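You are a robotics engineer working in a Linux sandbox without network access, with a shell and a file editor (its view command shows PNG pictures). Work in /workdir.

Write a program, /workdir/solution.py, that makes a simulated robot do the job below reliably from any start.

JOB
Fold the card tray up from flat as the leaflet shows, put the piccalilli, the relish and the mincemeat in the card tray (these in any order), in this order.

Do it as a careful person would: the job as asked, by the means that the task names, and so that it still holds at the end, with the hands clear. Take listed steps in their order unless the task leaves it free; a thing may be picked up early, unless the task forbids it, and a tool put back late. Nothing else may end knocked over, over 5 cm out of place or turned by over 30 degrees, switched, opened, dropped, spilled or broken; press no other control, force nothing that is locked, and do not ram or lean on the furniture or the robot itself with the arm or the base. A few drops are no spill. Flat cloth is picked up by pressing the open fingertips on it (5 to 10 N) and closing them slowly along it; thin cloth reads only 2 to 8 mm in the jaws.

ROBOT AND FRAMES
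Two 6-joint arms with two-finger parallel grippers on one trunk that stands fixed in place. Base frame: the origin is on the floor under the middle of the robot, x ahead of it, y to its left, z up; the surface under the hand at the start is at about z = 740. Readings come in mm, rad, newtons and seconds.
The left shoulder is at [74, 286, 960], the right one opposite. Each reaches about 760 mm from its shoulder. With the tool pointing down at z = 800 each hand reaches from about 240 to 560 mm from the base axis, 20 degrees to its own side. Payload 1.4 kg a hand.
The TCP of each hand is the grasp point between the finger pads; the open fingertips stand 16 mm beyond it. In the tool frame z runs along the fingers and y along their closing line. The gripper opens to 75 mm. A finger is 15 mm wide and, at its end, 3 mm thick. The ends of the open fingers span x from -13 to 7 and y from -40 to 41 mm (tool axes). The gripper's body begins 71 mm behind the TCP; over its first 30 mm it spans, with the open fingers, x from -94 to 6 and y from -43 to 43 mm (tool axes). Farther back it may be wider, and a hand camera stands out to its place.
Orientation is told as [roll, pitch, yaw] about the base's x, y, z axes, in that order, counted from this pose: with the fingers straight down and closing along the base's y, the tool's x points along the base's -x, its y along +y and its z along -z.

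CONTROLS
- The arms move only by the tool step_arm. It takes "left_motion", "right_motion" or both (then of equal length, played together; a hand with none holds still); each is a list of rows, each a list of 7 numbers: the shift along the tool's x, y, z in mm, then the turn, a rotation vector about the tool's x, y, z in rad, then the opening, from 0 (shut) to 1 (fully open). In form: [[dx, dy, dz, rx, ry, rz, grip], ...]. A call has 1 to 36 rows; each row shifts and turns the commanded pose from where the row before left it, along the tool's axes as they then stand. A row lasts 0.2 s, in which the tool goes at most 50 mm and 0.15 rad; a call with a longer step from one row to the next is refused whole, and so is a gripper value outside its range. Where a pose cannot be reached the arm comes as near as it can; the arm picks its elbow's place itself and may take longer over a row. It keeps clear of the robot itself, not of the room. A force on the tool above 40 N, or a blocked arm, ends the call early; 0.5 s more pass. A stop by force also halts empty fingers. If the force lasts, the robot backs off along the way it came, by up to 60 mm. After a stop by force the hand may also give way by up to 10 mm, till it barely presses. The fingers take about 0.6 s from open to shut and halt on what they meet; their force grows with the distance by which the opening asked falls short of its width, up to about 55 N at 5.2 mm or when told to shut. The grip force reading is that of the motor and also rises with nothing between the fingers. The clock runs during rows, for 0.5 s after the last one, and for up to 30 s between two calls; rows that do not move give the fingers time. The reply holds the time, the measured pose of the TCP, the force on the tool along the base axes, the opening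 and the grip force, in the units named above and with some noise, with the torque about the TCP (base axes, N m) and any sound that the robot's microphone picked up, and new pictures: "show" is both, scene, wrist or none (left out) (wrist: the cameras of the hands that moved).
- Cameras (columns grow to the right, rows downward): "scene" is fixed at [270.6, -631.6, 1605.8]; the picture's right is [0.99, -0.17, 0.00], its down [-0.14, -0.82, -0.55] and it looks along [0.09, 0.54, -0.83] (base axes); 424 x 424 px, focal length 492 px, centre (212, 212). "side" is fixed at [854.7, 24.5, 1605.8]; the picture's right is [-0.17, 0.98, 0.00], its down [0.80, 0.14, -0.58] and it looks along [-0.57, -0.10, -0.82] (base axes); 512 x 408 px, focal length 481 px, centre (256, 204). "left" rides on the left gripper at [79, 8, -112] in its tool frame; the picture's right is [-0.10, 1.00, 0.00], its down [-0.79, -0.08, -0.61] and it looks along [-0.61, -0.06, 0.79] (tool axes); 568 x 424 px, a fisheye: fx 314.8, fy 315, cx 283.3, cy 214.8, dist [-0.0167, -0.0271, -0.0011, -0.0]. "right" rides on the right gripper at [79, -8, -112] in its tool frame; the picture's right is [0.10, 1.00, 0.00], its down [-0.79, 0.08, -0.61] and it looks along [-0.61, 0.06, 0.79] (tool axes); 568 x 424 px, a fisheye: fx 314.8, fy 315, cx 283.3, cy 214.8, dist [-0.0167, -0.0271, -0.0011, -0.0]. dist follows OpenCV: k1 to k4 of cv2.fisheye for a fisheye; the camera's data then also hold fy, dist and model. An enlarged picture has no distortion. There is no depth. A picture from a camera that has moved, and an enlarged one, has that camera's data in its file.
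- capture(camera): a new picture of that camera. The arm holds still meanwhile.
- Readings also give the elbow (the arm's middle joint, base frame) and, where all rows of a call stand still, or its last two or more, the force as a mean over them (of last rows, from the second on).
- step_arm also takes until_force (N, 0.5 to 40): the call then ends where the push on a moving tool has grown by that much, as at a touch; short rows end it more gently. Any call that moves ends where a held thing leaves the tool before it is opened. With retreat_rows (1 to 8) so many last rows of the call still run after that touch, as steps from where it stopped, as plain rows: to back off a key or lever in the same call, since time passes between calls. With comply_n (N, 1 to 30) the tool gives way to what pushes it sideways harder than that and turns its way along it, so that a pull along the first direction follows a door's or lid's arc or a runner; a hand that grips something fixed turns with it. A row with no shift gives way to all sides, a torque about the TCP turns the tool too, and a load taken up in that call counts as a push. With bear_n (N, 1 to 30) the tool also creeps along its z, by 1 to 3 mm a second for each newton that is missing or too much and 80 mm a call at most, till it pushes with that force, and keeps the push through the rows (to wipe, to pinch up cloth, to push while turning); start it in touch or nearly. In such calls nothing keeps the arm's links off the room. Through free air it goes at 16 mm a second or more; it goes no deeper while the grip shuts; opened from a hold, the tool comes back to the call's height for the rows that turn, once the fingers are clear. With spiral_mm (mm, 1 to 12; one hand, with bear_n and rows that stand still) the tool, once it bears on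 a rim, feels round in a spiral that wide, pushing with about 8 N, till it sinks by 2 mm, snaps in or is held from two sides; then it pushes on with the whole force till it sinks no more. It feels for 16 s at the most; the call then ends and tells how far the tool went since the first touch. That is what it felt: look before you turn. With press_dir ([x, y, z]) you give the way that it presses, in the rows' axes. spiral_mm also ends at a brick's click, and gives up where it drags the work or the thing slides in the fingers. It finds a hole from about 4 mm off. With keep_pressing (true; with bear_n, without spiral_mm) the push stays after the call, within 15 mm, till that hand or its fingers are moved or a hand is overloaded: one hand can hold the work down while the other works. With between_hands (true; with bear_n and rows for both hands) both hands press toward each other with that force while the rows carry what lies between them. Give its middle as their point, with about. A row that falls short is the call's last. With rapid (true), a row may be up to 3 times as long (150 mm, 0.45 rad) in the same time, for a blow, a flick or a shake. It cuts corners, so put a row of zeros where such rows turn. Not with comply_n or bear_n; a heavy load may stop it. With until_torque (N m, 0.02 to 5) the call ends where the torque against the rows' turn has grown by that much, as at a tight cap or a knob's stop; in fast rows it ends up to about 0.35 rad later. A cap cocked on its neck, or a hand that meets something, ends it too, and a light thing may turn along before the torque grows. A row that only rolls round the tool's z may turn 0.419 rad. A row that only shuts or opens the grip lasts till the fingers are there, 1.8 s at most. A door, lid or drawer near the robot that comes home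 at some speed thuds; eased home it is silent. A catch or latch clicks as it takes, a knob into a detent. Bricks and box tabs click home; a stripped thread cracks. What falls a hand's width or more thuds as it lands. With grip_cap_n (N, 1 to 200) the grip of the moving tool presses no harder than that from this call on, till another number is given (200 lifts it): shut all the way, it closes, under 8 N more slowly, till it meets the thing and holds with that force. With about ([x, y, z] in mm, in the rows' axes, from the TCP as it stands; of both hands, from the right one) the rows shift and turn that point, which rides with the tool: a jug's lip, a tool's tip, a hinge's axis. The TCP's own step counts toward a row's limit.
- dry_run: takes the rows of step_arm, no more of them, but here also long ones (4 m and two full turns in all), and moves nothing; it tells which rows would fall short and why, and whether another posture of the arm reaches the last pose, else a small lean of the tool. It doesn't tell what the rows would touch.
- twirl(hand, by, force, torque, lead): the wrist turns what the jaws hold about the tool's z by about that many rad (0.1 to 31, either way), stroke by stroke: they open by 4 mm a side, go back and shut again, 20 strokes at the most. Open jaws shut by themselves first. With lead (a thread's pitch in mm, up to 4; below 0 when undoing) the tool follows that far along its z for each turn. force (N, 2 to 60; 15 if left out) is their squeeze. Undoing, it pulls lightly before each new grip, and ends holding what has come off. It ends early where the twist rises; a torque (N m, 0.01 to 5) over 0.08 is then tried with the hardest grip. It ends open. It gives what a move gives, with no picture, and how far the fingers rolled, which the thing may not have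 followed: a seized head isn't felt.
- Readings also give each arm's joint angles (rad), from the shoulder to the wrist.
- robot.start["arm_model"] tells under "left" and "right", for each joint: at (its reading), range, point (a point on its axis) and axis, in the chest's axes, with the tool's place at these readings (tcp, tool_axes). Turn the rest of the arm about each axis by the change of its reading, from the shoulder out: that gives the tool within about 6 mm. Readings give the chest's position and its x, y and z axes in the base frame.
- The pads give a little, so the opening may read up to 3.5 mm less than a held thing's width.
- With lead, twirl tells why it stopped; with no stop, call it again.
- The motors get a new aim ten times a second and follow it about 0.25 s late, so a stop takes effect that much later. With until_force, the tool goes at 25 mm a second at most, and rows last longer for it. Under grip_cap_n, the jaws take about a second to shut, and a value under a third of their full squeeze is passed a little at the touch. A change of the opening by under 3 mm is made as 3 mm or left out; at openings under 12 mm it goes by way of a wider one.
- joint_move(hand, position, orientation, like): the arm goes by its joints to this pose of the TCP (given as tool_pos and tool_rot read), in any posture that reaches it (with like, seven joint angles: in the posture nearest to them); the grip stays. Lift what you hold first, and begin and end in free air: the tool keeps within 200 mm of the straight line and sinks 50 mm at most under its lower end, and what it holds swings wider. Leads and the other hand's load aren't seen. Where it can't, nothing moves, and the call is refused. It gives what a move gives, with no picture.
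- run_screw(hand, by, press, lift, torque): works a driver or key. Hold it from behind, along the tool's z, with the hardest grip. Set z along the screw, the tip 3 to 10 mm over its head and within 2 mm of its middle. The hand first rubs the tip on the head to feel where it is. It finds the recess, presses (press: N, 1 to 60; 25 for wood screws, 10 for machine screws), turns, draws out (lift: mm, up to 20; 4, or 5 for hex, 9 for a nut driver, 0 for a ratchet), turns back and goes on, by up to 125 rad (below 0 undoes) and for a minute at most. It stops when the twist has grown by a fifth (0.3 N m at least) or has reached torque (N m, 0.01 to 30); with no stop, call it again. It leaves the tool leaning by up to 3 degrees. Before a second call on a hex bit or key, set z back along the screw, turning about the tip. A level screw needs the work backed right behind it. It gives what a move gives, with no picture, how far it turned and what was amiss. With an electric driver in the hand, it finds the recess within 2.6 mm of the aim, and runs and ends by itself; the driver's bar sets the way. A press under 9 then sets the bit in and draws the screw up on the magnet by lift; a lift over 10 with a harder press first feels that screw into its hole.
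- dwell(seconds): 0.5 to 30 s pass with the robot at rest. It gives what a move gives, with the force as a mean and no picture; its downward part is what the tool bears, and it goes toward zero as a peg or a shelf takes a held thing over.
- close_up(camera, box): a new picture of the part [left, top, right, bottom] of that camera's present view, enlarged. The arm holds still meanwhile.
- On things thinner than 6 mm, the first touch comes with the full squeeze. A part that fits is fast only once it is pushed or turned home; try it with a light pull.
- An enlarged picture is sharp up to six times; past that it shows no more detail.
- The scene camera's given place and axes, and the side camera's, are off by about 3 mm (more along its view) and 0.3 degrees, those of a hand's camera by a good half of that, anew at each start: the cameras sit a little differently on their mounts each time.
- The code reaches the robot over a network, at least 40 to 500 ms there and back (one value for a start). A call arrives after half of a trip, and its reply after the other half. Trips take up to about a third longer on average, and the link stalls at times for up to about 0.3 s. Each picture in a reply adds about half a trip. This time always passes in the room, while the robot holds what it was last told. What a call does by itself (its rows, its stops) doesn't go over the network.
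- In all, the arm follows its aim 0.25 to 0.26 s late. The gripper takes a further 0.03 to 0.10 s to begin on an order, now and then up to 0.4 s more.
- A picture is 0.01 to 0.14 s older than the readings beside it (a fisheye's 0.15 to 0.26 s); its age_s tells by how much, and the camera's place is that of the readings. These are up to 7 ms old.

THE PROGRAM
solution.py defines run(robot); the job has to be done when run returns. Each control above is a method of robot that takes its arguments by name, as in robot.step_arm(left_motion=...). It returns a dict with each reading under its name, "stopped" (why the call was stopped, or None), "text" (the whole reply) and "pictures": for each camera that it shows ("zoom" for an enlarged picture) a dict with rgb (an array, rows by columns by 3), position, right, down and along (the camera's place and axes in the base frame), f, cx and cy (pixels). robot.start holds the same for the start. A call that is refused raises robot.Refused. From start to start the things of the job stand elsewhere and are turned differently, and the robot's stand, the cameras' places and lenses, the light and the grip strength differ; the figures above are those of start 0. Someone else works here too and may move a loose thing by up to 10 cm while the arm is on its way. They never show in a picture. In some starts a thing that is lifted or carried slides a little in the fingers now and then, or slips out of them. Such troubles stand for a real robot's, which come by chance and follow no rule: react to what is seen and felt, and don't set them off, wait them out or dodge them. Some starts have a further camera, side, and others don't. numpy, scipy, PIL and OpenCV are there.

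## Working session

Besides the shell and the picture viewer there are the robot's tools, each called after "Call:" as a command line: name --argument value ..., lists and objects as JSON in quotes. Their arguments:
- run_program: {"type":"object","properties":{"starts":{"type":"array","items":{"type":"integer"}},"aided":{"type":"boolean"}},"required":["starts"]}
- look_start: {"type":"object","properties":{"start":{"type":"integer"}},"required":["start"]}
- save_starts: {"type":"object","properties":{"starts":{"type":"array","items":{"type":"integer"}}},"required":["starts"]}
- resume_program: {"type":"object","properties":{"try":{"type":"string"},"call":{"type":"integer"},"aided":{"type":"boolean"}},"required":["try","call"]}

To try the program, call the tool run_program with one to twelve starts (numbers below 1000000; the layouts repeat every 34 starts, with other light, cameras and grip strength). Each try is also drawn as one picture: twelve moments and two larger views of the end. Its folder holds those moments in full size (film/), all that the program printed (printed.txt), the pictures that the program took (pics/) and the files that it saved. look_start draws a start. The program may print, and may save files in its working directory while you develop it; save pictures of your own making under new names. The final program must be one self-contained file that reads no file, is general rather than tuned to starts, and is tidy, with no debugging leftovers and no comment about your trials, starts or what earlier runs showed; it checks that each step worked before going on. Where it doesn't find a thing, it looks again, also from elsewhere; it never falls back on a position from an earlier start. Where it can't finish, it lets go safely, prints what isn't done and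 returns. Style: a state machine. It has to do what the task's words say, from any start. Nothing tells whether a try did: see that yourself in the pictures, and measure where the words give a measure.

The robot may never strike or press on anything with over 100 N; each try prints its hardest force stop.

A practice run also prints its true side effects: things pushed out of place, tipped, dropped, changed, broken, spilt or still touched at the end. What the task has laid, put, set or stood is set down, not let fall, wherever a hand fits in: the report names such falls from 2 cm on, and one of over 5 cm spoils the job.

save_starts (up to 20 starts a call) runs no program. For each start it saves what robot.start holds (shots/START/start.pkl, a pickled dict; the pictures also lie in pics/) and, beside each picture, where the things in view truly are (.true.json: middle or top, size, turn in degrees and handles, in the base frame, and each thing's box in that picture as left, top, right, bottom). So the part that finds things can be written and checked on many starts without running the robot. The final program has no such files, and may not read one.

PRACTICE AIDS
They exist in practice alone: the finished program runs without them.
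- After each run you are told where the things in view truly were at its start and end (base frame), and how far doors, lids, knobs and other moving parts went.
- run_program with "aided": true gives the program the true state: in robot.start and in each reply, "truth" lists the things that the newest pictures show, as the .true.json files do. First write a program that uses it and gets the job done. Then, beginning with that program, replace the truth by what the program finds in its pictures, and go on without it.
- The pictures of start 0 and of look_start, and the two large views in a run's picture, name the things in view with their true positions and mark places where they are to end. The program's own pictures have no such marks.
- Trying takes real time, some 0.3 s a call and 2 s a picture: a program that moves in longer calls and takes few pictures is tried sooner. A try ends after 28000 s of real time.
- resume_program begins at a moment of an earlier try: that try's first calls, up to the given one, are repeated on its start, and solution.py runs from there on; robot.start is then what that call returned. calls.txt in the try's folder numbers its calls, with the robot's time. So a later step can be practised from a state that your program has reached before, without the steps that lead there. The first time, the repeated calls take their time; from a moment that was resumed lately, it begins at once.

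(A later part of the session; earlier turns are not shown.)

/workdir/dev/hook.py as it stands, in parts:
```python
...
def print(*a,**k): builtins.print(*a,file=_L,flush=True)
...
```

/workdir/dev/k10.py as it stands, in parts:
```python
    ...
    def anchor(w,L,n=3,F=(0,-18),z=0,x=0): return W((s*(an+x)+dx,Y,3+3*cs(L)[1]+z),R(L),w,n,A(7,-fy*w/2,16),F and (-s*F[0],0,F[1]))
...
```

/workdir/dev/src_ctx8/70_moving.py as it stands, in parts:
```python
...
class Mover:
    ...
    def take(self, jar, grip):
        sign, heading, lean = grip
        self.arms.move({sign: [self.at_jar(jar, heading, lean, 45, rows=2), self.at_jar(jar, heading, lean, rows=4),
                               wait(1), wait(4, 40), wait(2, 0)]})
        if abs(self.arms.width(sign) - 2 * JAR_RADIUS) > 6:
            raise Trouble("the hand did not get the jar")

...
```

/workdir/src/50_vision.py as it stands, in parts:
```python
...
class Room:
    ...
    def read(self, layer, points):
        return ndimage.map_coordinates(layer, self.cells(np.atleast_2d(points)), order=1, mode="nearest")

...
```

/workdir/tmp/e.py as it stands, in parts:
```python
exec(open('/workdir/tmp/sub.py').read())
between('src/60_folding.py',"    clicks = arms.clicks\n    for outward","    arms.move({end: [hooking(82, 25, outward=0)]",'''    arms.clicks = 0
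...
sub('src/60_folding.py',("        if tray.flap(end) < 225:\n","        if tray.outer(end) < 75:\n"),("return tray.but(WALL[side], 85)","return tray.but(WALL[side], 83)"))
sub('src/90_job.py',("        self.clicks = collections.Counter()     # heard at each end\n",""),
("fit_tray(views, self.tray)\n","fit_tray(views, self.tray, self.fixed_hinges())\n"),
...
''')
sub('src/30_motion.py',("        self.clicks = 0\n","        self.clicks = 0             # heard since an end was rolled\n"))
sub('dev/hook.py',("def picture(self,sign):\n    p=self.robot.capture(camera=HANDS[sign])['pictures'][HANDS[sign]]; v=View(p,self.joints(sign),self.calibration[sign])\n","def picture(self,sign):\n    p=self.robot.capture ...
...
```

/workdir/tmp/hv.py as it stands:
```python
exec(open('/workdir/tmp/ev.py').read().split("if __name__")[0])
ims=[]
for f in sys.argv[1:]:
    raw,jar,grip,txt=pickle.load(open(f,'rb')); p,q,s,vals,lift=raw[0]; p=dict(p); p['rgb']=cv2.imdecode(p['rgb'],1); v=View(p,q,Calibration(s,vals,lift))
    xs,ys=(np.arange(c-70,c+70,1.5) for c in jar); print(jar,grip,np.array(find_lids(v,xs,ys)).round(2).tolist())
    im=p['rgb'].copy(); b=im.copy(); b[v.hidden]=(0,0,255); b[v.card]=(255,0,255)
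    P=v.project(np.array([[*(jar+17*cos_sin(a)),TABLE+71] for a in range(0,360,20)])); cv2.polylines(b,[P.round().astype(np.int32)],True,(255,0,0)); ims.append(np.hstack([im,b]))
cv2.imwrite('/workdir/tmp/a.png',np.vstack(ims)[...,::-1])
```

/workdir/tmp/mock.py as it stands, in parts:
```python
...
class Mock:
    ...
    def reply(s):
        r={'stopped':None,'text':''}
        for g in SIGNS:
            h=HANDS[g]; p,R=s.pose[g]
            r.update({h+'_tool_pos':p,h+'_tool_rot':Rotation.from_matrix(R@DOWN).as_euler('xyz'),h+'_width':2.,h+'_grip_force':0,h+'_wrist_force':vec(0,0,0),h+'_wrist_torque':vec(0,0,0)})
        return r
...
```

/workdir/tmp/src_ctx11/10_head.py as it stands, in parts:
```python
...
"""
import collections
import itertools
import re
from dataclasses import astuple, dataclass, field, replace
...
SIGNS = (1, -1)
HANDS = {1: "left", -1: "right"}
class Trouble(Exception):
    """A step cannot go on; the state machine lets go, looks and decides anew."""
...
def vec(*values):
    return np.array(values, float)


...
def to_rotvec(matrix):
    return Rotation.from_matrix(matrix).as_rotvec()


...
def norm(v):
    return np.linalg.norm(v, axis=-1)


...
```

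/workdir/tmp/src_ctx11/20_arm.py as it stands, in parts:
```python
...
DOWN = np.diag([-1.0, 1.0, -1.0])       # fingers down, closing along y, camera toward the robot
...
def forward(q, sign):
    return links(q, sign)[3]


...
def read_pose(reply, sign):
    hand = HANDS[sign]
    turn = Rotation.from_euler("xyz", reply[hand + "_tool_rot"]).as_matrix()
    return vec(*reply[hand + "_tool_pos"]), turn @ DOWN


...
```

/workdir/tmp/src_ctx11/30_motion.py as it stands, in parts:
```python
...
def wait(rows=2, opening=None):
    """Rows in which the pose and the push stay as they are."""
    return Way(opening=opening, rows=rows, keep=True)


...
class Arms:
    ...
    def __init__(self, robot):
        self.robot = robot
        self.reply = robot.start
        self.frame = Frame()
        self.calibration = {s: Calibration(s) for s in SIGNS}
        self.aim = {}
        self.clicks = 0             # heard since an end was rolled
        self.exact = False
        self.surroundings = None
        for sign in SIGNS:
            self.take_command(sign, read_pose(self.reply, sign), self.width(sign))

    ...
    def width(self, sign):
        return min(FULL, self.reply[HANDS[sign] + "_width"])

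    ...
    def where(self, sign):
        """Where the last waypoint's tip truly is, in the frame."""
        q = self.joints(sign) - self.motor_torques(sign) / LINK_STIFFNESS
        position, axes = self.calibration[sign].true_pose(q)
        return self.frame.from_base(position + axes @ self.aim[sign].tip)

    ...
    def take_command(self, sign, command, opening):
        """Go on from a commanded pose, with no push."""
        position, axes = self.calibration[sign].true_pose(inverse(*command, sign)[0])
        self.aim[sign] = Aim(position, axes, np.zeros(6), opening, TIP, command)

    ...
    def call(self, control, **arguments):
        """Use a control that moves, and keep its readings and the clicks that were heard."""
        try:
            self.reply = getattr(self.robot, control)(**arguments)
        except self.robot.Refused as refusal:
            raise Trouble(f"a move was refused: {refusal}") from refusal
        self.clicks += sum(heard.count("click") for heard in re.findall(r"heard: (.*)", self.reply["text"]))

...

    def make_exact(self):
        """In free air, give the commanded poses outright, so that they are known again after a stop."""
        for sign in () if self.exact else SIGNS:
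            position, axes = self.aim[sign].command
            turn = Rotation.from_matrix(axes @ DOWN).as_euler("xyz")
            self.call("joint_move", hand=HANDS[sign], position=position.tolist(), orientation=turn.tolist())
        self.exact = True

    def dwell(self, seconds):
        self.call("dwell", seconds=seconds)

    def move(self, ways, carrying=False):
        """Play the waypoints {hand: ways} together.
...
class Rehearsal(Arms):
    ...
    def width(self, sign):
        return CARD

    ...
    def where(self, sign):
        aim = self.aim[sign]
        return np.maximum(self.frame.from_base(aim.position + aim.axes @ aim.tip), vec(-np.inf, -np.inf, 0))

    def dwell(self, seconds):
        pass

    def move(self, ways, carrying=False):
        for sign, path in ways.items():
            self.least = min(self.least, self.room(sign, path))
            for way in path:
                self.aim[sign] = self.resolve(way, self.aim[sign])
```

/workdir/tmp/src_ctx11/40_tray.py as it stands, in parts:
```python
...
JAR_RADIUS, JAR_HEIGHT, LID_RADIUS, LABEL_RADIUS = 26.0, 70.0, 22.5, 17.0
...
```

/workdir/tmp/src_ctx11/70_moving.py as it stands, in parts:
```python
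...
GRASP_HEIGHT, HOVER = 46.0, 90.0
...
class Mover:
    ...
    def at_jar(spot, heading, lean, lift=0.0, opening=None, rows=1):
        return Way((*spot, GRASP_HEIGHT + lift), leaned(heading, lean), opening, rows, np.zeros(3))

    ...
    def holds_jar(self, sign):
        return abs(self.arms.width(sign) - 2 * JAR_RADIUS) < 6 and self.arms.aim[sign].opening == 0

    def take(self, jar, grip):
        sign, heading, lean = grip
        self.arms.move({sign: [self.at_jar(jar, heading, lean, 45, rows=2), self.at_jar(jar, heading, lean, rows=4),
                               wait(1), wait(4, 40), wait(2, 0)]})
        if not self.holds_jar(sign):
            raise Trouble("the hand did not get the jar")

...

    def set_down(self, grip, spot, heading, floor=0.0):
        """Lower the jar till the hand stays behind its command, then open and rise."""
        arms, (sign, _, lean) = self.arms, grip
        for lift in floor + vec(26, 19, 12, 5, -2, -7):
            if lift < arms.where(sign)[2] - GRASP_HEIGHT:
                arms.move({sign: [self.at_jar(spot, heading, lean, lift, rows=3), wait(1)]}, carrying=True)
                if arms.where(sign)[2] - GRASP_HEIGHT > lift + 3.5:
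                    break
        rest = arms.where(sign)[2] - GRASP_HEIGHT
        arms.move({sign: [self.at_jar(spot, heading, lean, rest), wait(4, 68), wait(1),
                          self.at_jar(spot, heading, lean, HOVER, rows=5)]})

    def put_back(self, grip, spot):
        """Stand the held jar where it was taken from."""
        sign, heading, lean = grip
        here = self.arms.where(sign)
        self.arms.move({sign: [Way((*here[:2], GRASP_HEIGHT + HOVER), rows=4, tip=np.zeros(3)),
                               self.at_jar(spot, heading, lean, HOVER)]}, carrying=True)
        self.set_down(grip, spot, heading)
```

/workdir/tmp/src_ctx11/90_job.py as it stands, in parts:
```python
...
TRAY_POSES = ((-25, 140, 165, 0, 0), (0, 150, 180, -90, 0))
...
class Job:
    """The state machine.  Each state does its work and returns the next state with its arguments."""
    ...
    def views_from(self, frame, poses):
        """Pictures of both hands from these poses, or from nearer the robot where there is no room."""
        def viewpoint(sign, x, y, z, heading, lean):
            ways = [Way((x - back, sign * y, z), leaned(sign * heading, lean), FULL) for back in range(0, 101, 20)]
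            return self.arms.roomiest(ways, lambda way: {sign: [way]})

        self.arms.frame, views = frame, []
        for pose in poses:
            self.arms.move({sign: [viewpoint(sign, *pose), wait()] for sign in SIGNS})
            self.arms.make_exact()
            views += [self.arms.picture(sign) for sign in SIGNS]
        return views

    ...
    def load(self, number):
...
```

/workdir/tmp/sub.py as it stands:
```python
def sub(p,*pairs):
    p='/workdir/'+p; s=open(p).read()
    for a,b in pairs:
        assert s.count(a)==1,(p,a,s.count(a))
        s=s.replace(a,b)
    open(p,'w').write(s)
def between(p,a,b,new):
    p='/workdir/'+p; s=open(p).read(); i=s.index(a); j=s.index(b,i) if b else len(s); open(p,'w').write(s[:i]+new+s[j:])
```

```bash
cd /workdir; ls runs/095_start9 | tr '\n' ' '; sed -n '382,390p;416,422p' runs/095_start9/calls.txt | cut -c1-400; python3 tmp/hv.py runs/095_start9/hover3[89]*.pkl runs/095_start9/hover41*.pkl
```

```text
calls.txt film film.png hover020.pkl hover030.pkl hover348.pkl hover366.pkl hover385.pkl hover419.pkl hover453.pkl log.txt look043.pkl look056.pkl look069.pkl look087.pkl look102.pkl look113.pkl look121.pkl look132.pkl look140.pkl look152.pkl look163.pkl look175.pkl look186.pkl look200.pkl look214.pkl look229.pkl look244.pkl look258.pkl look286.pkl look297.pkl look313.pkl look334.pkl look345.pkl look351.pkl look363.pkl look369.pkl look382.pkl look395.pkl look416.pkl look429.pkl look450.pkl look463.pkl look484.pkl pics printed.txt solution.py state017.pkl state027.pkl state043.pkl state056.pkl state069.pkl state091.pkl state102.pkl state113.pkl state121.pkl state132.pkl state140.pkl state152.pkl state163.pkl state175.pkl state186.pkl state200.pkl state214.pkl state229.pkl state244.pkl state258.pkl state286.pkl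 state297.pkl state313.pkl state334.pkl state345.pkl state363.pkl state382.pkl state386.pkl state395.pkl state416.pkl state420.pkl state429.pkl state450.pkl state454.pkl state463.pkl state484.pkl 382 1026.5 s capture
383 1029.8 s step_arm
384 1033.2 s step_arm
385 1033.5 s capture
386 1037.8 s step_arm
387 1040.0 s step_arm
388 1041.9 s step_arm
389 1043.7 s step_arm
390 1047.9 s step_arm
416 1088.7 s capture
417 1092.0 s step_arm
418 1095.2 s step_arm
419 1095.5 s capture
420 1099.7 s step_arm
421 1102.3 s step_arm
422 1104.1 s step_arm
[270. 435.] (1, -45, 0) [[271.88, 435.81, 1.19]]
[237.6 338.5] (1, -45, 0) [[236.82, 339.15, 1.14]]
```

View /workdir/tmp/a.png

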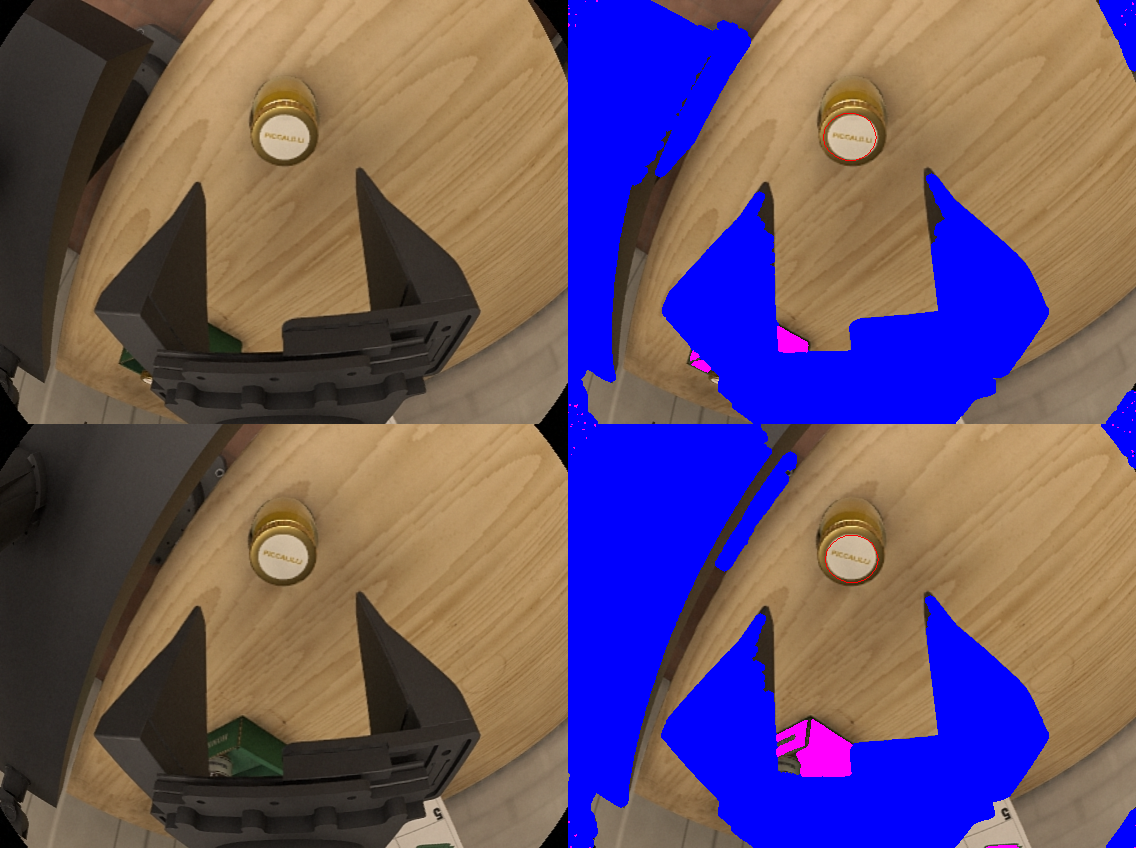

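```bash
cd /workdir; ls runs/095_start9/film runs/095_start9/pics | tr '\n' ' ' | cut -c1-900; echo; cat tmp/dev.sh; tail -5 runs/095_start9/calls.txt; cat runs/095_start9/printed.txt | head
```

```text
runs/095_start9/film: 00_0s.png 01_48s.png 02_86s.png 03_117s.png 04_169s.png 05_263s.png 06_386s.png 07_546s.png 08_764s.png 09_898s.png 10_1059s.png 11_1213s.png  runs/095_start9/pics: 000_left.json 000_left.png 000_right.json 000_right.png 000_scene.json 000_scene.png 000_side.json 000_side.png 004_left.json 004_left.png 005_right.json 005_right.png 008_left.json 008_left.png 009_right.json 009_right.png 012_left.json 012_left.png 013_right.json 013_right.png 015_left.json 015_left.png 016_right.json 016_right.png 019_left.json 019_left.png 020_right.json 020_right.png 024_left.json 024_left.png 038_right.json 038_right.png 050_left.json 050_left.png 051_right.json 051_right.png 054_left.json 054_left.png 055_right.json 055_right.png 067_left.json 067_left.png 068_right.json 068_right.png 071_left.json 071_left.png 072_right.json 072_right.png 084_left.json 084_left.png 085_right.json

#!/bin/bash
# dev.sh "opt=..,opt=.." [statefile] [extra.py]
cd /workdir; cat src/*.py dev/hook.py > solution.py; echo "OPT.update($1)" >> solution.py
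if [ -n "$2" ]; then echo "OPT['resume']='$(base64 -w0 $2)'" >> solution.py; fi
if [ -n "$3" ]; then cat $3 >> solution.py; fi
python3 -m py_compile solution.py
480 1207.1 s capture
481 1207.6 s capture
482 1212.0 s step_arm
483 1212.3 s capture
484 1212.8 s capture
```

View /workdir/runs/095_start9/film.png

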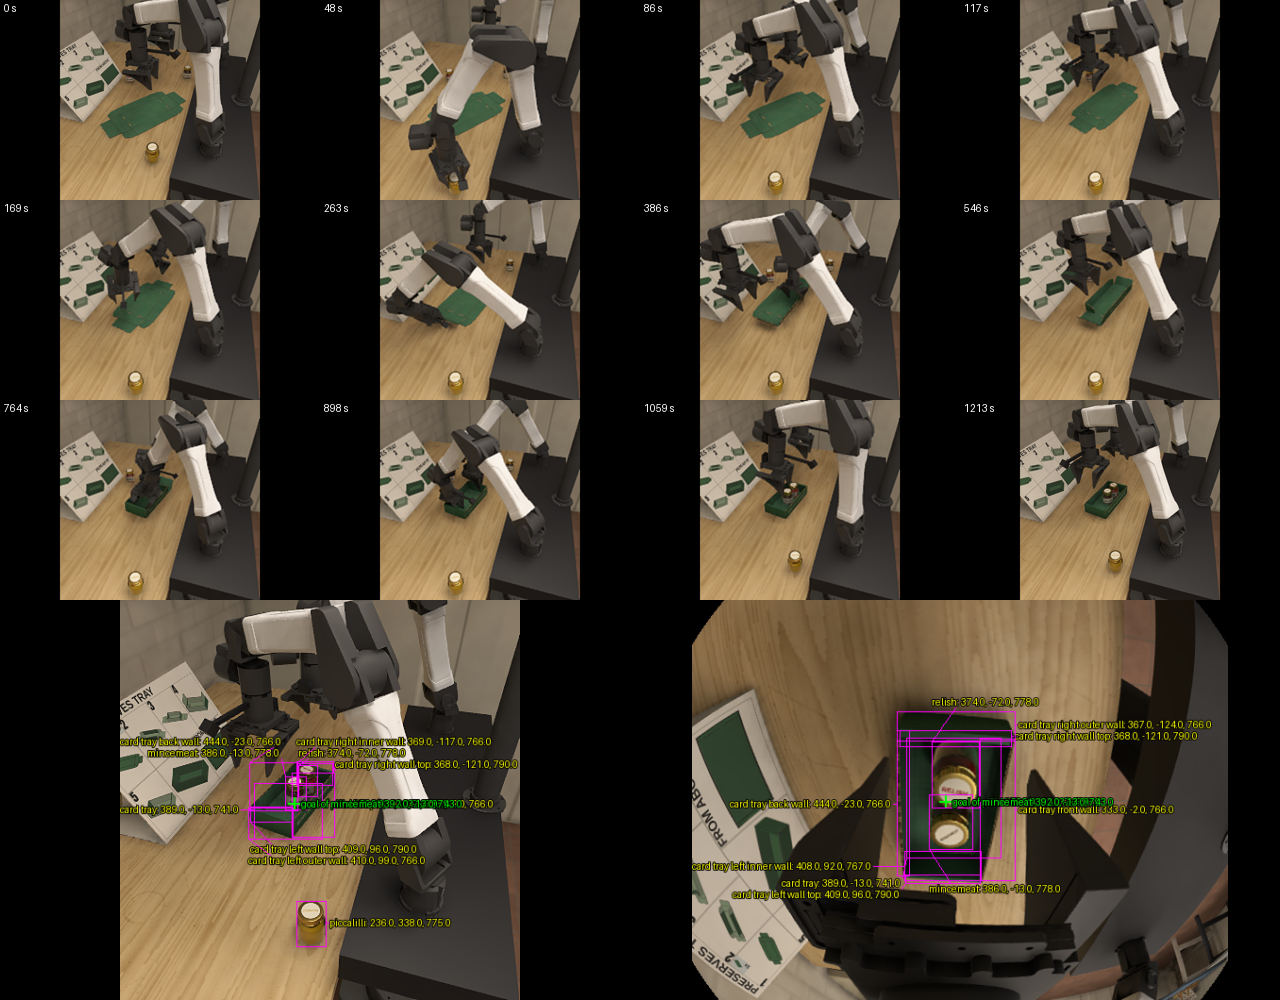

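```bash
cd /workdir; tmp/dev.sh "verbose=('load','recover'),once=('load',),stop=('seek_jars',)" runs/095_start9/state416.pkl
```

```text
(no output)
```

Call:
resume_program --try "095_start9" --call 416 --aided true

```text
start 9: the program ran to its end; ended at 1119 s after 20 calls; force stops 0; side effects: none; picture: runs/096_start9/film.png
truly, at the start (base frame, mm): card tray middle [369.0, 62.0, 741.0], turned -127.0 degrees; piccalilli middle [257.0, 307.0, 775.0], turned 31.0 degrees; card tray inside top [372.0, 60.0, 743.0], turned -127.0 degrees; relish middle [551.0, -177.0, 775.0], turned -159.0 degrees; mincemeat middle [238.0, -311.0, 775.0], turned 180.0 degrees; card tray front wall middle [305.0, 111.0, 741.0], turned to -0.0 degrees (shut 90.0, open 0.0); card tray right back ear middle [350.0, -93.0, 741.0], turned to -0.0 degrees (shut 90.0, open 0.0); card tray right inner wall middle [253.0, -90.0, 741.0], turned to -0.0 degrees (shut 90.0, open 0.0); card tray right wall top middle [269.0, -69.0, 741.0], turned to -0.0 degrees (shut 90.0, open 0.0); card tray right outer wall middle [286.0, -47.0, 741.0], turned to 0.0 degrees (shut 90.0, open 0.0); card tray left front ear middle [388.0, 217.0, 741.0], turned to -0.0 degrees (shut 90.0, open 0.0); card tray left outer wall middle [453.0, 171.0, 741.0], turned to 0.0 degrees (shut 90.0, open 0.0); card tray right front ear middle [224.0, 3.0, 741.0], turned to 0.0 degrees (shut 90.0, open 0.0); card tray left wall top middle [469.0, 193.0, 741.0], turned to -0.0 degrees (shut 90.0, open 0.0); card tray back wall middle [433.0, 13.0, 741.0], turned to -0.0 degrees (shut 90.0, open 0.0); card tray left inner wall middle [485.0, 214.0, 741.0], turned to -0.0 degrees (shut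 90.0, open 0.0)
truly, at the end (base frame, mm): card tray middle [389.0, -13.0, 741.0], turned -101.0 degrees; piccalilli middle [236.0, 339.0, 775.0], turned 21.0 degrees; card tray inside top [392.0, -13.0, 743.0], turned -101.0 degrees; relish middle [374.0, -72.0, 778.0], turned 160.0 degrees; mincemeat middle [386.0, -13.0, 778.0], turned -146.0 degrees; card tray right wall top middle [368.0, -121.0, 790.0], turned to 86.5 degrees (shut 90.0, open 0.0); card tray left wall top middle [409.0, 96.0, 790.0], turned to 80.1 degrees (shut 90.0, open 0.0); card tray right outer wall middle [367.0, -124.0, 766.0], turned to 89.4 degrees (shut 90.0, open 0.0); card tray right inner wall middle [369.0, -117.0, 766.0], turned to 92.6 degrees (shut 90.0, open 0.0); card tray right back ear middle [400.0, -127.0, 764.0], turned to 89.5 degrees (shut 90.0, open 0.0); card tray right front ear middle [336.0, -115.0, 764.0], turned to 89.5 degrees (shut 90.0, open 0.0); card tray left outer wall middle [410.0, 99.0, 766.0], turned to 89.5 degrees (shut 90.0, open 0.0); card tray left inner wall middle [408.0, 92.0, 767.0], turned to 98.9 degrees (shut 90.0, open 0.0); card tray left back ear middle [441.0, 90.0, 764.0], turned to 89.5 degrees (shut 90.0, open 0.0); card tray front wall middle [333.0, -2.0, 766.0], turned to 89.4 degrees (shut 90.0, open 0.0); card tray back wall middle [444.0, -23.0, 766.0], turned to 89.4 degrees (shut 90.0, open 0.0)
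truly, parts that move: card tray front wall turns from 90 (shut) to 0 (open) degrees: -0 at the start, -0 to 141.3 on the way, 89.4 at the end; card tray right back ear turns from 90 (shut) to 0 (open) degrees: -0 at the start, -13.1 to 143 on the way, 89.5 at the end; card tray right inner wall turns from 90 (shut) to 0 (open) degrees: -0 at the start, -0 to 133 on the way, 92.6 at the end; card tray right wall top turns from 90 (shut) to 0 (open) degrees: -0 at the start, -0 to 88.1 on the way, 86.5 at the end; card tray right outer wall turns from 90 (shut) to 0 (open) degrees: 0 at the start, -0.5 to 90.7 on the way, 89.4 at the end; card tray left front ear turns from 90 (shut) to 0 (open) degrees: -0 at the start, -14.1 to 165.3 on the way, 89.5 at the end; card tray left outer wall turns from 90 (shut) to 0 (open) degrees: 0 at the start, -0.2 to 91.7 on the way, 89.5 at the end; card tray right front ear turns from 90 (shut) to 0 (open) degrees: 0 at the start, -14.1 to 163.7 on the way, 89.5 at the end
```

```bash
cd /workdir; cat runs/096*/log.txt | cut -c1-200
```

```text
@417 t1090 load 2
   #418 l [ -1. 219. 169.] e[-1. -1.  9.] F[1. 0. 1.] w75 g0 r [  -1. -300.  179.] e[-1.  0. -1.] F[-3. -1. -1.] w74 g0 
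        389,-13,-11.0 W 89 nan E 90 90 90 90 L 90 80 99 R 89 86 93 t0
   #420 l [237. 337. 145.] e[-1. -2.  9.] F[-2. -0.  1.] w75 g0 
        389,-13,-11.0 W 89 89 E 90 90 90 90 L 90 80 99 R 89 86 93 t0
   #423 l [236. 340.  60.] e[-0. -0. 14.] F[ -1.   3. -13.] w45 g58 
        389,-13,-11.0 W 89 89 E 90 90 90 90 L 90 80 99 R 89 86 93 t0
load: the hand did not get the jar
@424 t1101 recover
   #425 l [233. 339.  43.] e[-4. -1. 13.] F[ 1.  1. -3.] w67 g0 
        389,-13,-11.0 W 89 89 E 90 90 90 90 L 90 80 99 R 89 86 93 t0
   #427 r [ 333. -304.  178.] e[-2.  0. -2.] F[-2. -0.  1.] w74 g0 
        389,-13,-11.0 W 89 89 E 90 90 90 90 L 90 80 99 R 89 86 93 t0
   #429 l [234. 339. 149.] e[ 1. -0.  9.] F[-2.  0.  1.] w67 g0 
        389,-13,-11.0 W 89 89 E 90 90 90 90 L 90 80 99 R 89 86 93 t0
   true 389,-13,-11.0 W 89 89 E 90 90 90 90 L 90 80 99 R 89 86 93 | err [-1.  -1.1  0.1] {10: 9, 11: -10} 0.70 tilt 0
   jars [[386,-16],[373,-75],[237,340]] true 236,339,0 374,-72,3 386,-13,3
@436 t1118 seek_jars
Not done: 1 of the jars are not in the tray
end #436 t1118 clicks 0
```

```bash
cd /workdir; sed -n '12,52p' runs/095_start9/log.txt | grep -v "^   true" | cut -c1-200; cat > tmp/off.py <<'E'
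exec(open('/workdir/tmp/ev.py').read().split("if __name__")[0])
# offset between commanded pose (state file) and reading at the last look
for d in sys.argv[1:]:
    out=[]
    for f in sorted(glob.glob(d+'/state*.pkl')):
        n=int(f[-7:-4]); L=d+'/look%03d.pkl'%n
        if not os.path.exists(L): continue
        raw=pickle.load(open(L,'rb'))[0]; st=pickle.loads(zlib.decompress(open(f,'rb').read())); A=st[4]
        e=[]
        for p,q,s,vals,lift in raw[-2:]:
            P,R=forward(q,s); c=A['aim'][s]['command']; e.append('%s/%.1f'%(','.join('%.0f'%x for x in P-c[0]),np.degrees(norm(to_rotvec(R@c[1].T)))))
        out.append('%d:%s'%(n,' '.join(e)))
    print(d,' | '.join(out))
E
python3 tmp/off.py runs/095_start9 runs/095_start15
```

```text
   res 2.4 12 lift [-0.   1.1]
@91 t198 pry_flap 1
@102 t222 pry_flap 1
@113 t252 crease_flap 1
@121 t279 pry_flap -1
@132 t309 crease_flap -1
@140 t336 raise_wall -1
@152 t378 press_wall -1
@163 t420 raise_wall 1
@175 t463 press_wall 1
@186 t506 fold_ear 1 1
@200 t550 fold_ear 1 -1
@214 t595 fold_ear -1 1
@229 t640 fold_ear -1 -1
@244 t686 lift_end 1
@258 t724 roll_end 1
   #278 step_arm  heard: click, click
@286 t800 press_end 1
@297 t825 lift_end -1
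@313 t866 roll_end -1
   #326 step_arm  heard: click, click
@334 t925 press_end -1
runs/095_start9 43:1,-0,-1/0.3 -0,0,-2/0.3 | 56:1,0,-0/0.4 -0,0,-1/0.2 | 69:1,1,1/0.3 -1,0,-1/0.2 | 102:1,0,0/0.7 -1,0,0/0.3 | 113:1,1,2/0.5 -1,-1,-1/0.4 | 121:-0,-0,1/0.3 -2,0,-1/0.4 | 132:2,0,2/0.5 -1,-1,-2/0.4 | 140:1,1,2/0.6 -1,-0,-1/0.4 | 152:1,-0,2/0.5 -1,1,-1/0.2 | 163:0,1,3/0.5 -2,0,-1/0.2 | 175:0,-0,3/0.6 -2,-1,-0/0.4 | 186:0,-0,3/0.6 -1,-1,-1/0.2 | 200:0,1,3/0.7 -1,-1,-1/0.2 | 214:-0,0,3/0.5 -0,-1,0/0.2 | 229:-0,0,5/0.4 -2,1,1/0.2 | 244:-0,1,6/0.5 -2,-0,-1/0.3 | 258:-1,-1,6/0.7 -2,0,-0/0.2 | 286:-1,1,7/0.6 -2,0,-0/0.3 | 297:-1,2,7/0.6 -3,-0,0/0.3 | 313:-1,-0,7/0.3 -2,1,1/0.2 | 334:-1,1,7/0.5 -2,-0,-0/0.2 | 345:-2,0,9/0.7 -1,1,0/0.2 | 363:-1,-1,11/0.2 -3,-0,0/0.3 | 382:-2,1,10/0.6 -3,-0,1/0.4 | 395:-1,-1,9/0.5 -2,-1,1/0.3 | 416:-2,0,10/0.6 -2,-0,1/0.3 | 429:-1,1,11/0.5 -3,0,1/0.2 | 450:-1,-0,11/0.5 -3,0,1/0.3 | 463:-0,1,11/0.5 -3,0,1/0.2 | 484:-1,1,12/0.7 -3,-0,1/0.1
runs/095_start15 58:-0,-0,-2/0.2 -0,-0,-1/0.3 | 71:0,0,-2/0.4 -1,-1,-1/0.4 | 84:0,1,-1/0.3 -1,-1,-1/0.3 | 117:-0,0,-2/0.3 0,-0,-1/0.3 | 125:-0,-1,-1/0.3 -1,0,-1/0.5 | 136:-0,-0,-3/0.5 -1,-1,-1/0.4 | 144:0,-1,-2/0.4 -1,1,-1/0.5 | 156:-0,0,-1/0.5 -1,-0,-2/0.4 | 167:1,-1,-1/0.4 -2,-0,-0/0.4 | 179:1,-0,-1/0.4 -2,0,-0/0.5 | 190:1,-0,-2/0.6 -2,-1,-0/0.4 | 204:0,0,-1/0.5 -2,-1,-0/0.6 | 218:1,1,0/0.3 -3,-1,-1/0.5 | 232:-0,2,-1/0.3 -3,-1,-0/0.8 | 246:-0,3,-1/0.4 -3,-1,0/0.6 | 260:0,1,-1/0.3 -3,-1,-1/0.4 | 283:-0,-1,-1/0.4 1,-0,-1/0.4 | 294:1,1,-2/0.4 -0,1,-0/0.4 | 308:1,-0,-2/0.6 -0,1,1/0.3 | 327:1,0,-2/0.5 -0,-0,1/0.4 | 338:1,1,-1/0.7 -0,0,2/0.4 | 356:2,0,-1/0.4 -1,-0,3/0.1 | 370:1,0,-2/0.5 -2,-0,3/0.5 | 388:2,1,-1/0.4 -1,-0,3/0.4
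```

```bash
cd /workdir; for d in runs/095* runs/093*; do python3 tmp/off.py $d | awk -F'|' '{print $1,"|",$6,"|",$12,"|",$17,"|",$(NF-4),"|",$NF}'; done
cat > dev/x20.py <<'E'
def probe(self):
    a=self.arms
    def show(t): print(t,[ (read_pose(a.reply,s)[0]-a.aim[s].command[0]).round(1).tolist() for s in SIGNS])
    show('start')
    a.exact=False; a.make_exact(); show('exact'); print(a.reply['text'][:1500]); a.dwell(.5); show('dwell')
    self.views_from(self.home,TRAY_POSES); show('views')
    return None
Job.probe=probe
E
tmp/dev.sh "first=('probe',)" runs/095_start9/state416.pkl dev/x20.py
```

```text
runs/095_start0 43:0,1,-1/0.2 0,-1,-1/0.5  |  121:0,-1,-2/0.1 0,-0,-0/0.5  |  189:-2,-0,-2/0.4 3,0,2/0.5  |  269:-1,1,-1/0.4 -0,1,-0/0.5  |  317:-0,1,-2/0.3 -1,0,1/0.2  |  382:-0,-0,-2/0.7 -0,-0,1/0.6
runs/095_start12 39:0,0,-1/0.2 0,-1,0/0.3  |  117:1,1,-2/0.4 1,-2,0/0.4  |  185:2,-0,-1/0.1 0,-1,2/0.4  |  264:0,0,-1/0.6 -0,1,-1/0.2  |  315:-1,1,-1/0.6 1,0,-1/0.4  |  381:-1,1,-1/0.3 2,0,-1/0.4
runs/095_start13 43:1,1,-0/0.2 0,-1,-0/0.3  |  121:-1,1,-0/0.2 1,-2,-1/0.2  |  189:-2,1,-2/0.2 3,-2,-3/0.1  |  272:0,1,-1/0.4 1,-0,-1/0.3  |  327:-1,0,-3/0.4 1,0,-1/0.3  |  408:-2,1,-3/0.5 3,-1,-0/0.3
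runs/095_start14 42:-0,0,-2/0.6 0,-1,-2/0.2  |  115:-1,1,-1/0.3 -0,-2,-1/0.5  |  189:-3,3,-0/0.3 0,-1,-3/0.4  |  266:-0,0,-1/0.4 -0,1,-2/0.4  |  299:-1,1,-0/0.3 1,-1,-2/0.4  |  365:-0,2,1/0.2 -1,-2,-2/0.5
runs/095_start15 58:-0,-0,-2/0.2 -0,-0,-1/0.3  |  136:-0,-0,-3/0.5 -1,-1,-1/0.4  |  204:0,0,-1/0.5 -2,-1,-0/0.6  |  283:-0,-1,-1/0.4 1,-0,-1/0.4  |  327:1,0,-2/0.5 -0,-0,1/0.4  |  388:2,1,-1/0.4 -1,-0,3/0.4
runs/095_start17 32:-0,1,-1/0.2 1,-1,-2/0.4  |  105:-1,2,0/0.4 1,0,-1/0.5  |  173:-1,-0,-1/0.5 1,-2,-2/0.5  |  257:-3,1,-3/0.6 4,-3,-1/1.0  |  301:-2,0,-2/0.7 2,-3,-2/1.4  |  377:-2,0,-2/0.6 3,-1,-2/1.2
runs/095_start8 43:-0,0,-1/0.2 1,1,1/0.1  |  122:0,-0,-0/0.3 2,-1,-0/0.3  |  190:-0,1,-1/0.4 4,-2,-0/0.1  |  274:-1,1,-0/0.7 5,-2,-0/0.4  |  318:-2,1,-1/0.5 5,-4,-1/0.3  |  384:-2,2,-1/0.7 4,-4,0/0.2
runs/095_start9 43:1,-0,-1/0.3 -0,0,-2/0.3  |  121:-0,-0,1/0.3 -2,0,-1/0.4  |  186:0,-0,3/0.6 -1,-1,-1/0.2  |  258:-1,-1,6/0.7 -2,0,-0/0.2  |  416:-2,0,10/0.6 -2,-0,1/0.3  |  484:-1,1,12/0.7 -3,-0,1/0.1
runs/093_start1 31:1,-0,0/0.2 1,1,-2/0.3  |  109:3,-1,-1/0.3 1,2,0/0.2  |  177:4,0,-3/0.8 1,3,-1/0.1  |  259:-1,1,-1/0.7 0,0,-1/0.5  |  303:1,-1,1/0.5 0,1,-1/0.3  |  369:0,-1,-1/0.6 -0,0,1/0.4
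runs/093_start10 52:-0,-1,-2/0.4 -0,1,-1/0.2  |  133:-0,-1,1/0.7 1,1,-2/0.4  |  198:-0,-2,4/0.2 2,-1,-2/0.4  |  270:-1,-1,2/0.3 2,-1,-3/1.0  |  344:-1,1,-1/0.5 0,0,-1/0.3  |  411:-2,0,-0/0.2 0,1,-0/0.4
runs/093_start20 51:1,0,0/0.4 1,0,-1/0.2  |  129:1,-0,-0/0.4 0,1,-1/0.3  |  212:2,-1,0/0.5 -1,-0,-0/0.2  |  277:1,-2,1/0.6 -1,0,1/0.2  |  373:-1,0,-0/0.3 -1,-1,-1/0.3  |  439:1,-0,2/0.4 -1,-2,-1/0.3
runs/093_start3 42:-1,-0,-0/0.5 1,0,-1/0.2  |  115:1,1,-1/0.2 1,0,-1/0.2  |  189:3,2,0/0.5 4,0,-1/0.3  |  265:-0,1,-0/0.4 1,1,-1/0.4  |  298:1,-0,-1/0.5 1,-1,-1/0.4  |  364:2,1,-1/0.5 4,-2,-0/0.4
runs/093_start4 43:2,-1,-1/0.4 0,0,-2/0.4  |  116:2,-1,-1/0.5 -0,1,-3/0.4  |  190:4,-1,0/0.9 -2,1,-4/0.9  |  276:1,0,-1/0.4 1,0,-1/0.4  |  312:-0,0,-1/0.3 0,0,-1/0.3  |  377:2,0,-0/0.6 1,-0,-2/0.3
runs/093_start6 40:1,1,-1/0.3 -1,-0,-1/0.3  |  131:1,3,-4/0.6 0,0,-2/0.5  |  196:2,2,-4/0.8 -2,0,-2/0.1  |  266:2,3,-5/0.8 -2,-0,-5/0.3  |  333:0,2,-1/0.7 -1,-0,-1/0.6  |  397:-0,2,-1/0.5 0,2,-2/0.7
runs/093_start8 42:0,1,-0/0.3 1,1,-1/0.2  |  116:0,-0,-3/0.5 2,-1,-0/0.6  |  190:-1,-1,-2/0.5 3,-1,-1/0.4  |  288:-1,-3,-3/0.7 3,-2,-2/0.5  |  218:-2,-1,-3/0.6 5,-2,-1/0.3  |  316:-3,-2,-4/0.8 3,-3,-1/0.2
runs/093_start9 43:0,-0,-1/0.3 0,-0,-1/0.4  |  121:-1,-1,0/0.4 1,-0,-2/0.4  |  189:-1,-0,2/0.6 -1,-0,-1/0.2  |  271:-2,-1,7/0.4 -2,3,-2/0.4  |  334:-2,-1,8/0.5 -0,3,-2/0.5  |  430:-3,-1,10/0.4 0,1,-3/0.5
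```

Call:
resume_program --try "095_start9" --call 416

```text
start 9: the program ran to its end; ended at 1104 s after 10 calls; force stops 0; side effects: none; picture: runs/097_start9/film.png
truly, at the start (base frame, mm): card tray middle [369.0, 62.0, 741.0], turned -127.0 degrees; piccalilli middle [257.0, 307.0, 775.0], turned 31.0 degrees; card tray inside top [372.0, 60.0, 743.0], turned -127.0 degrees; relish middle [551.0, -177.0, 775.0], turned -159.0 degrees; mincemeat middle [238.0, -311.0, 775.0], turned 180.0 degrees; card tray front wall middle [305.0, 111.0, 741.0], turned to -0.0 degrees (shut 90.0, open 0.0); card tray right back ear middle [350.0, -93.0, 741.0], turned to -0.0 degrees (shut 90.0, open 0.0); card tray right inner wall middle [253.0, -90.0, 741.0], turned to -0.0 degrees (shut 90.0, open 0.0); card tray right wall top middle [269.0, -69.0, 741.0], turned to -0.0 degrees (shut 90.0, open 0.0); card tray right outer wall middle [286.0, -47.0, 741.0], turned to 0.0 degrees (shut 90.0, open 0.0); card tray left front ear middle [388.0, 217.0, 741.0], turned to -0.0 degrees (shut 90.0, open 0.0); card tray left outer wall middle [453.0, 171.0, 741.0], turned to 0.0 degrees (shut 90.0, open 0.0); card tray right front ear middle [224.0, 3.0, 741.0], turned to 0.0 degrees (shut 90.0, open 0.0); card tray left wall top middle [469.0, 193.0, 741.0], turned to -0.0 degrees (shut 90.0, open 0.0); card tray back wall middle [433.0, 13.0, 741.0], turned to -0.0 degrees (shut 90.0, open 0.0); card tray left inner wall middle [485.0, 214.0, 741.0], turned to -0.0 degrees (shut 90.0, open 0.0)
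truly, at the end (base frame, mm): card tray middle [389.0, -13.0, 741.0], turned -101.0 degrees; piccalilli middle [237.0, 339.0, 775.0], turned 23.0 degrees; card tray inside top [392.0, -13.0, 743.0], turned -101.0 degrees; relish middle [374.0, -72.0, 778.0], turned 160.0 degrees; mincemeat middle [386.0, -13.0, 778.0], turned -146.0 degrees; card tray right wall top middle [368.0, -121.0, 790.0], turned to 86.5 degrees (shut 90.0, open 0.0); card tray left wall top middle [409.0, 96.0, 790.0], turned to 80.1 degrees (shut 90.0, open 0.0); card tray right outer wall middle [367.0, -124.0, 766.0], turned to 89.4 degrees (shut 90.0, open 0.0); card tray right inner wall middle [369.0, -117.0, 766.0], turned to 92.6 degrees (shut 90.0, open 0.0); card tray left outer wall middle [410.0, 99.0, 766.0], turned to 89.5 degrees (shut 90.0, open 0.0); card tray left inner wall middle [408.0, 92.0, 767.0], turned to 98.9 degrees (shut 90.0, open 0.0); card tray back wall middle [444.0, -23.0, 766.0], turned to 89.4 degrees (shut 90.0, open 0.0); card tray front wall middle [333.0, -2.0, 766.0], turned to 89.4 degrees (shut 90.0, open 0.0); leaflet middle [713.0, 0.0, 873.0], turned -91.0 degrees
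truly, parts that move: card tray front wall turns from 90 (shut) to 0 (open) degrees: -0 at the start, -0 to 89.4 on the way, 89.4 at the end; card tray right back ear turns from 90 (shut) to 0 (open) degrees: -0 at the start, -0 to -0 on the way, -0 at the end; card tray right inner wall turns from 90 (shut) to 0 (open) degrees: -0 at the start, -0 to 92.6 on the way, 92.6 at the end; card tray right wall top turns from 90 (shut) to 0 (open) degrees: -0 at the start, -0 to 86.5 on the way, 86.5 at the end; card tray right outer wall turns from 90 (shut) to 0 (open) degrees: 0 at the start, 0 to 89.4 on the way, 89.4 at the end; card tray left front ear turns from 90 (shut) to 0 (open) degrees: -0 at the start, -0 to -0 on the way, -0 at the end; card tray left outer wall turns from 90 (shut) to 0 (open) degrees: 0 at the start, 0 to 89.5 on the way, 89.5 at the end; card tray right front ear turns from 90 (shut) to 0 (open) degrees: 0 at the start, 0 to 0 on the way, 0 at the end
```

```bash
cd /workdir; cat runs/097*/log.txt | cut -c1-200
```

```text
start [[-1.6, 0.3, 9.4], [-2.3, -0.4, 0.7]]
exact [[-1.1, 0.4, -0.2], [-0.3, 0.1, -0.3]]
t: 1092.2
left_tool_pos: [421.4, 132.5, 938.2]
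left_tool_rot: [0.017, 0.015, -1.766]
left_wrist_force: [2.7, -0.8, 1.2]
left_wrist_torque: [-0.02, 0.07, -0.07]
left_width: 75.1
left_grip_force: 0.1
left_joint angles: [0.546, 0.543, 0.0, 1.302, 1.286, 1.592, -1.22]
left_elbow: [193.1, 219.0, 1186.0]
right_tool_pos: [363.8, -161.6, 936.1]
right_tool_rot: [0.002, 0.012, 1.381]
right_wrist_force: [-3.6, -2.9, -0.7]
right_wrist_torque: [0.03, 0.04, -0.08]
right_width: 73.6
right_grip_force: 0.1
right_joint angles: [0.531, 0.36, 0.0, 1.574, 1.216, 1.578, -0.85]
right_elbow: [157.0, -243.1, 1206.9]
chest position: [0.1, -0.0, 960.2]
chest axes: [[1.0, 0.0, 0.0], [0.0, 1.0, 0.0], [0.0, 0.0, 1.0]]
dwell [[-1.1, 0.3, -0.2], [-0.3, 0.1, -0.2]]
views [[-1.2, 1.2, -1.5], [0.6, 0.3, -0.8]]
Not done: 1 of the jars are not in the tray
end #426 t1103 clicks 0
```

```bash
cd /workdir; cat > tmp/p1.py <<'E'
exec(open('/workdir/tmp/sub.py').read())
sub('src/30_motion.py',
("""        self.exact = False
        self.surroundings""","""        self.surroundings"""),
("""        self.exact = False
        for sign in SIGNS:
            self.take_command(sign, read_pose""","""        for sign in SIGNS:
            self.take_command(sign, read_pose"""))
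between('src/30_motion.py','    def make_exact','    def dwell','''    def anchor(self):
        """In free air, give the commanded poses outright: stops and long chains of rows put them off."""
        for sign in SIGNS:
            hand, (position, axes) = HANDS[sign], self.aim[sign].command
            turn = Rotation.from_matrix(axes @ DOWN).as_euler("xyz")
            with contextlib.suppress(Trouble):
                self.call("joint_move", hand=hand, position=position.tolist(), orientation=turn.tolist(),
                          like=list(self.reply[hand + "_joint angles"]))

''')
sub('src/10_head.py',("import collections\n","import collections\nimport contextlib\n"))
sub('src/90_job.py',("""            self.arms.make_exact()
""","""            if not views:
                self.arms.anchor()
"""))
sub('src/70_moving.py',
("""        return abs(self.arms.width(sign) - 2 * JAR_RADIUS) < 6 and self.arms.aim[sign].opening == 0
""","""        return self.arms.width(sign) > JAR_RADIUS and self.arms.aim[sign].opening == 0
"""),
("""        if not self.holds_jar(sign):
            raise Trouble("the hand did not get the jar")""","""        if abs(self.arms.width(sign) - 2 * JAR_RADIUS) > 6:
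            raise Trouble("the hand did not get the jar by its body")"""))
between('src/70_moving.py','    def set_down','    def put_back','''    def set_down(self, grip, spot, heading, floor=0.0):
        """Lower the jar till the hand stays behind its command, then open and rise."""
        arms, (sign, _, lean) = self.arms, grip

        def height():
            return arms.where(sign)[2] - GRASP_HEIGHT

        for lift in floor + vec(52, 39, 26, 19, 12, 5, -2, -8):
            if lift < height():
                arms.move({sign: [self.at_jar(spot, heading, lean, lift, rows=3), wait(1)]}, carrying=True)
                if height() > lift + 5:
                    break
        if floor and height() > floor + 18:
            raise Trouble("the jar rests on something above the tray's floor")
        arms.move({sign: [self.at_jar(spot, heading, lean, height()), wait(4, 68), wait(1),
                          self.at_jar(spot, heading, lean, HOVER, rows=5)]})

''')
E
python3 tmp/p1.py; python3 - <<'E'
import pickle
d=pickle.load(open('/workdir/shots/0/start.pkl','rb')); print(list(d))
E
```

```text
['stopped', 'text', 't', 'left_tool_pos', 'left_tool_rot', 'left_wrist_force', 'left_wrist_torque', 'left_width', 'left_grip_force', 'left_joint angles', 'left_elbow', 'right_tool_pos', 'right_tool_rot', 'right_wrist_force', 'right_wrist_torque', 'right_width', 'right_grip_force', 'right_joint angles', 'right_elbow', 'chest position', 'chest axes', 'pictures', 'arm_model']
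```

```bash
cd /workdir; tmp/dev.sh "most=3"
```

```text
(no output)
```

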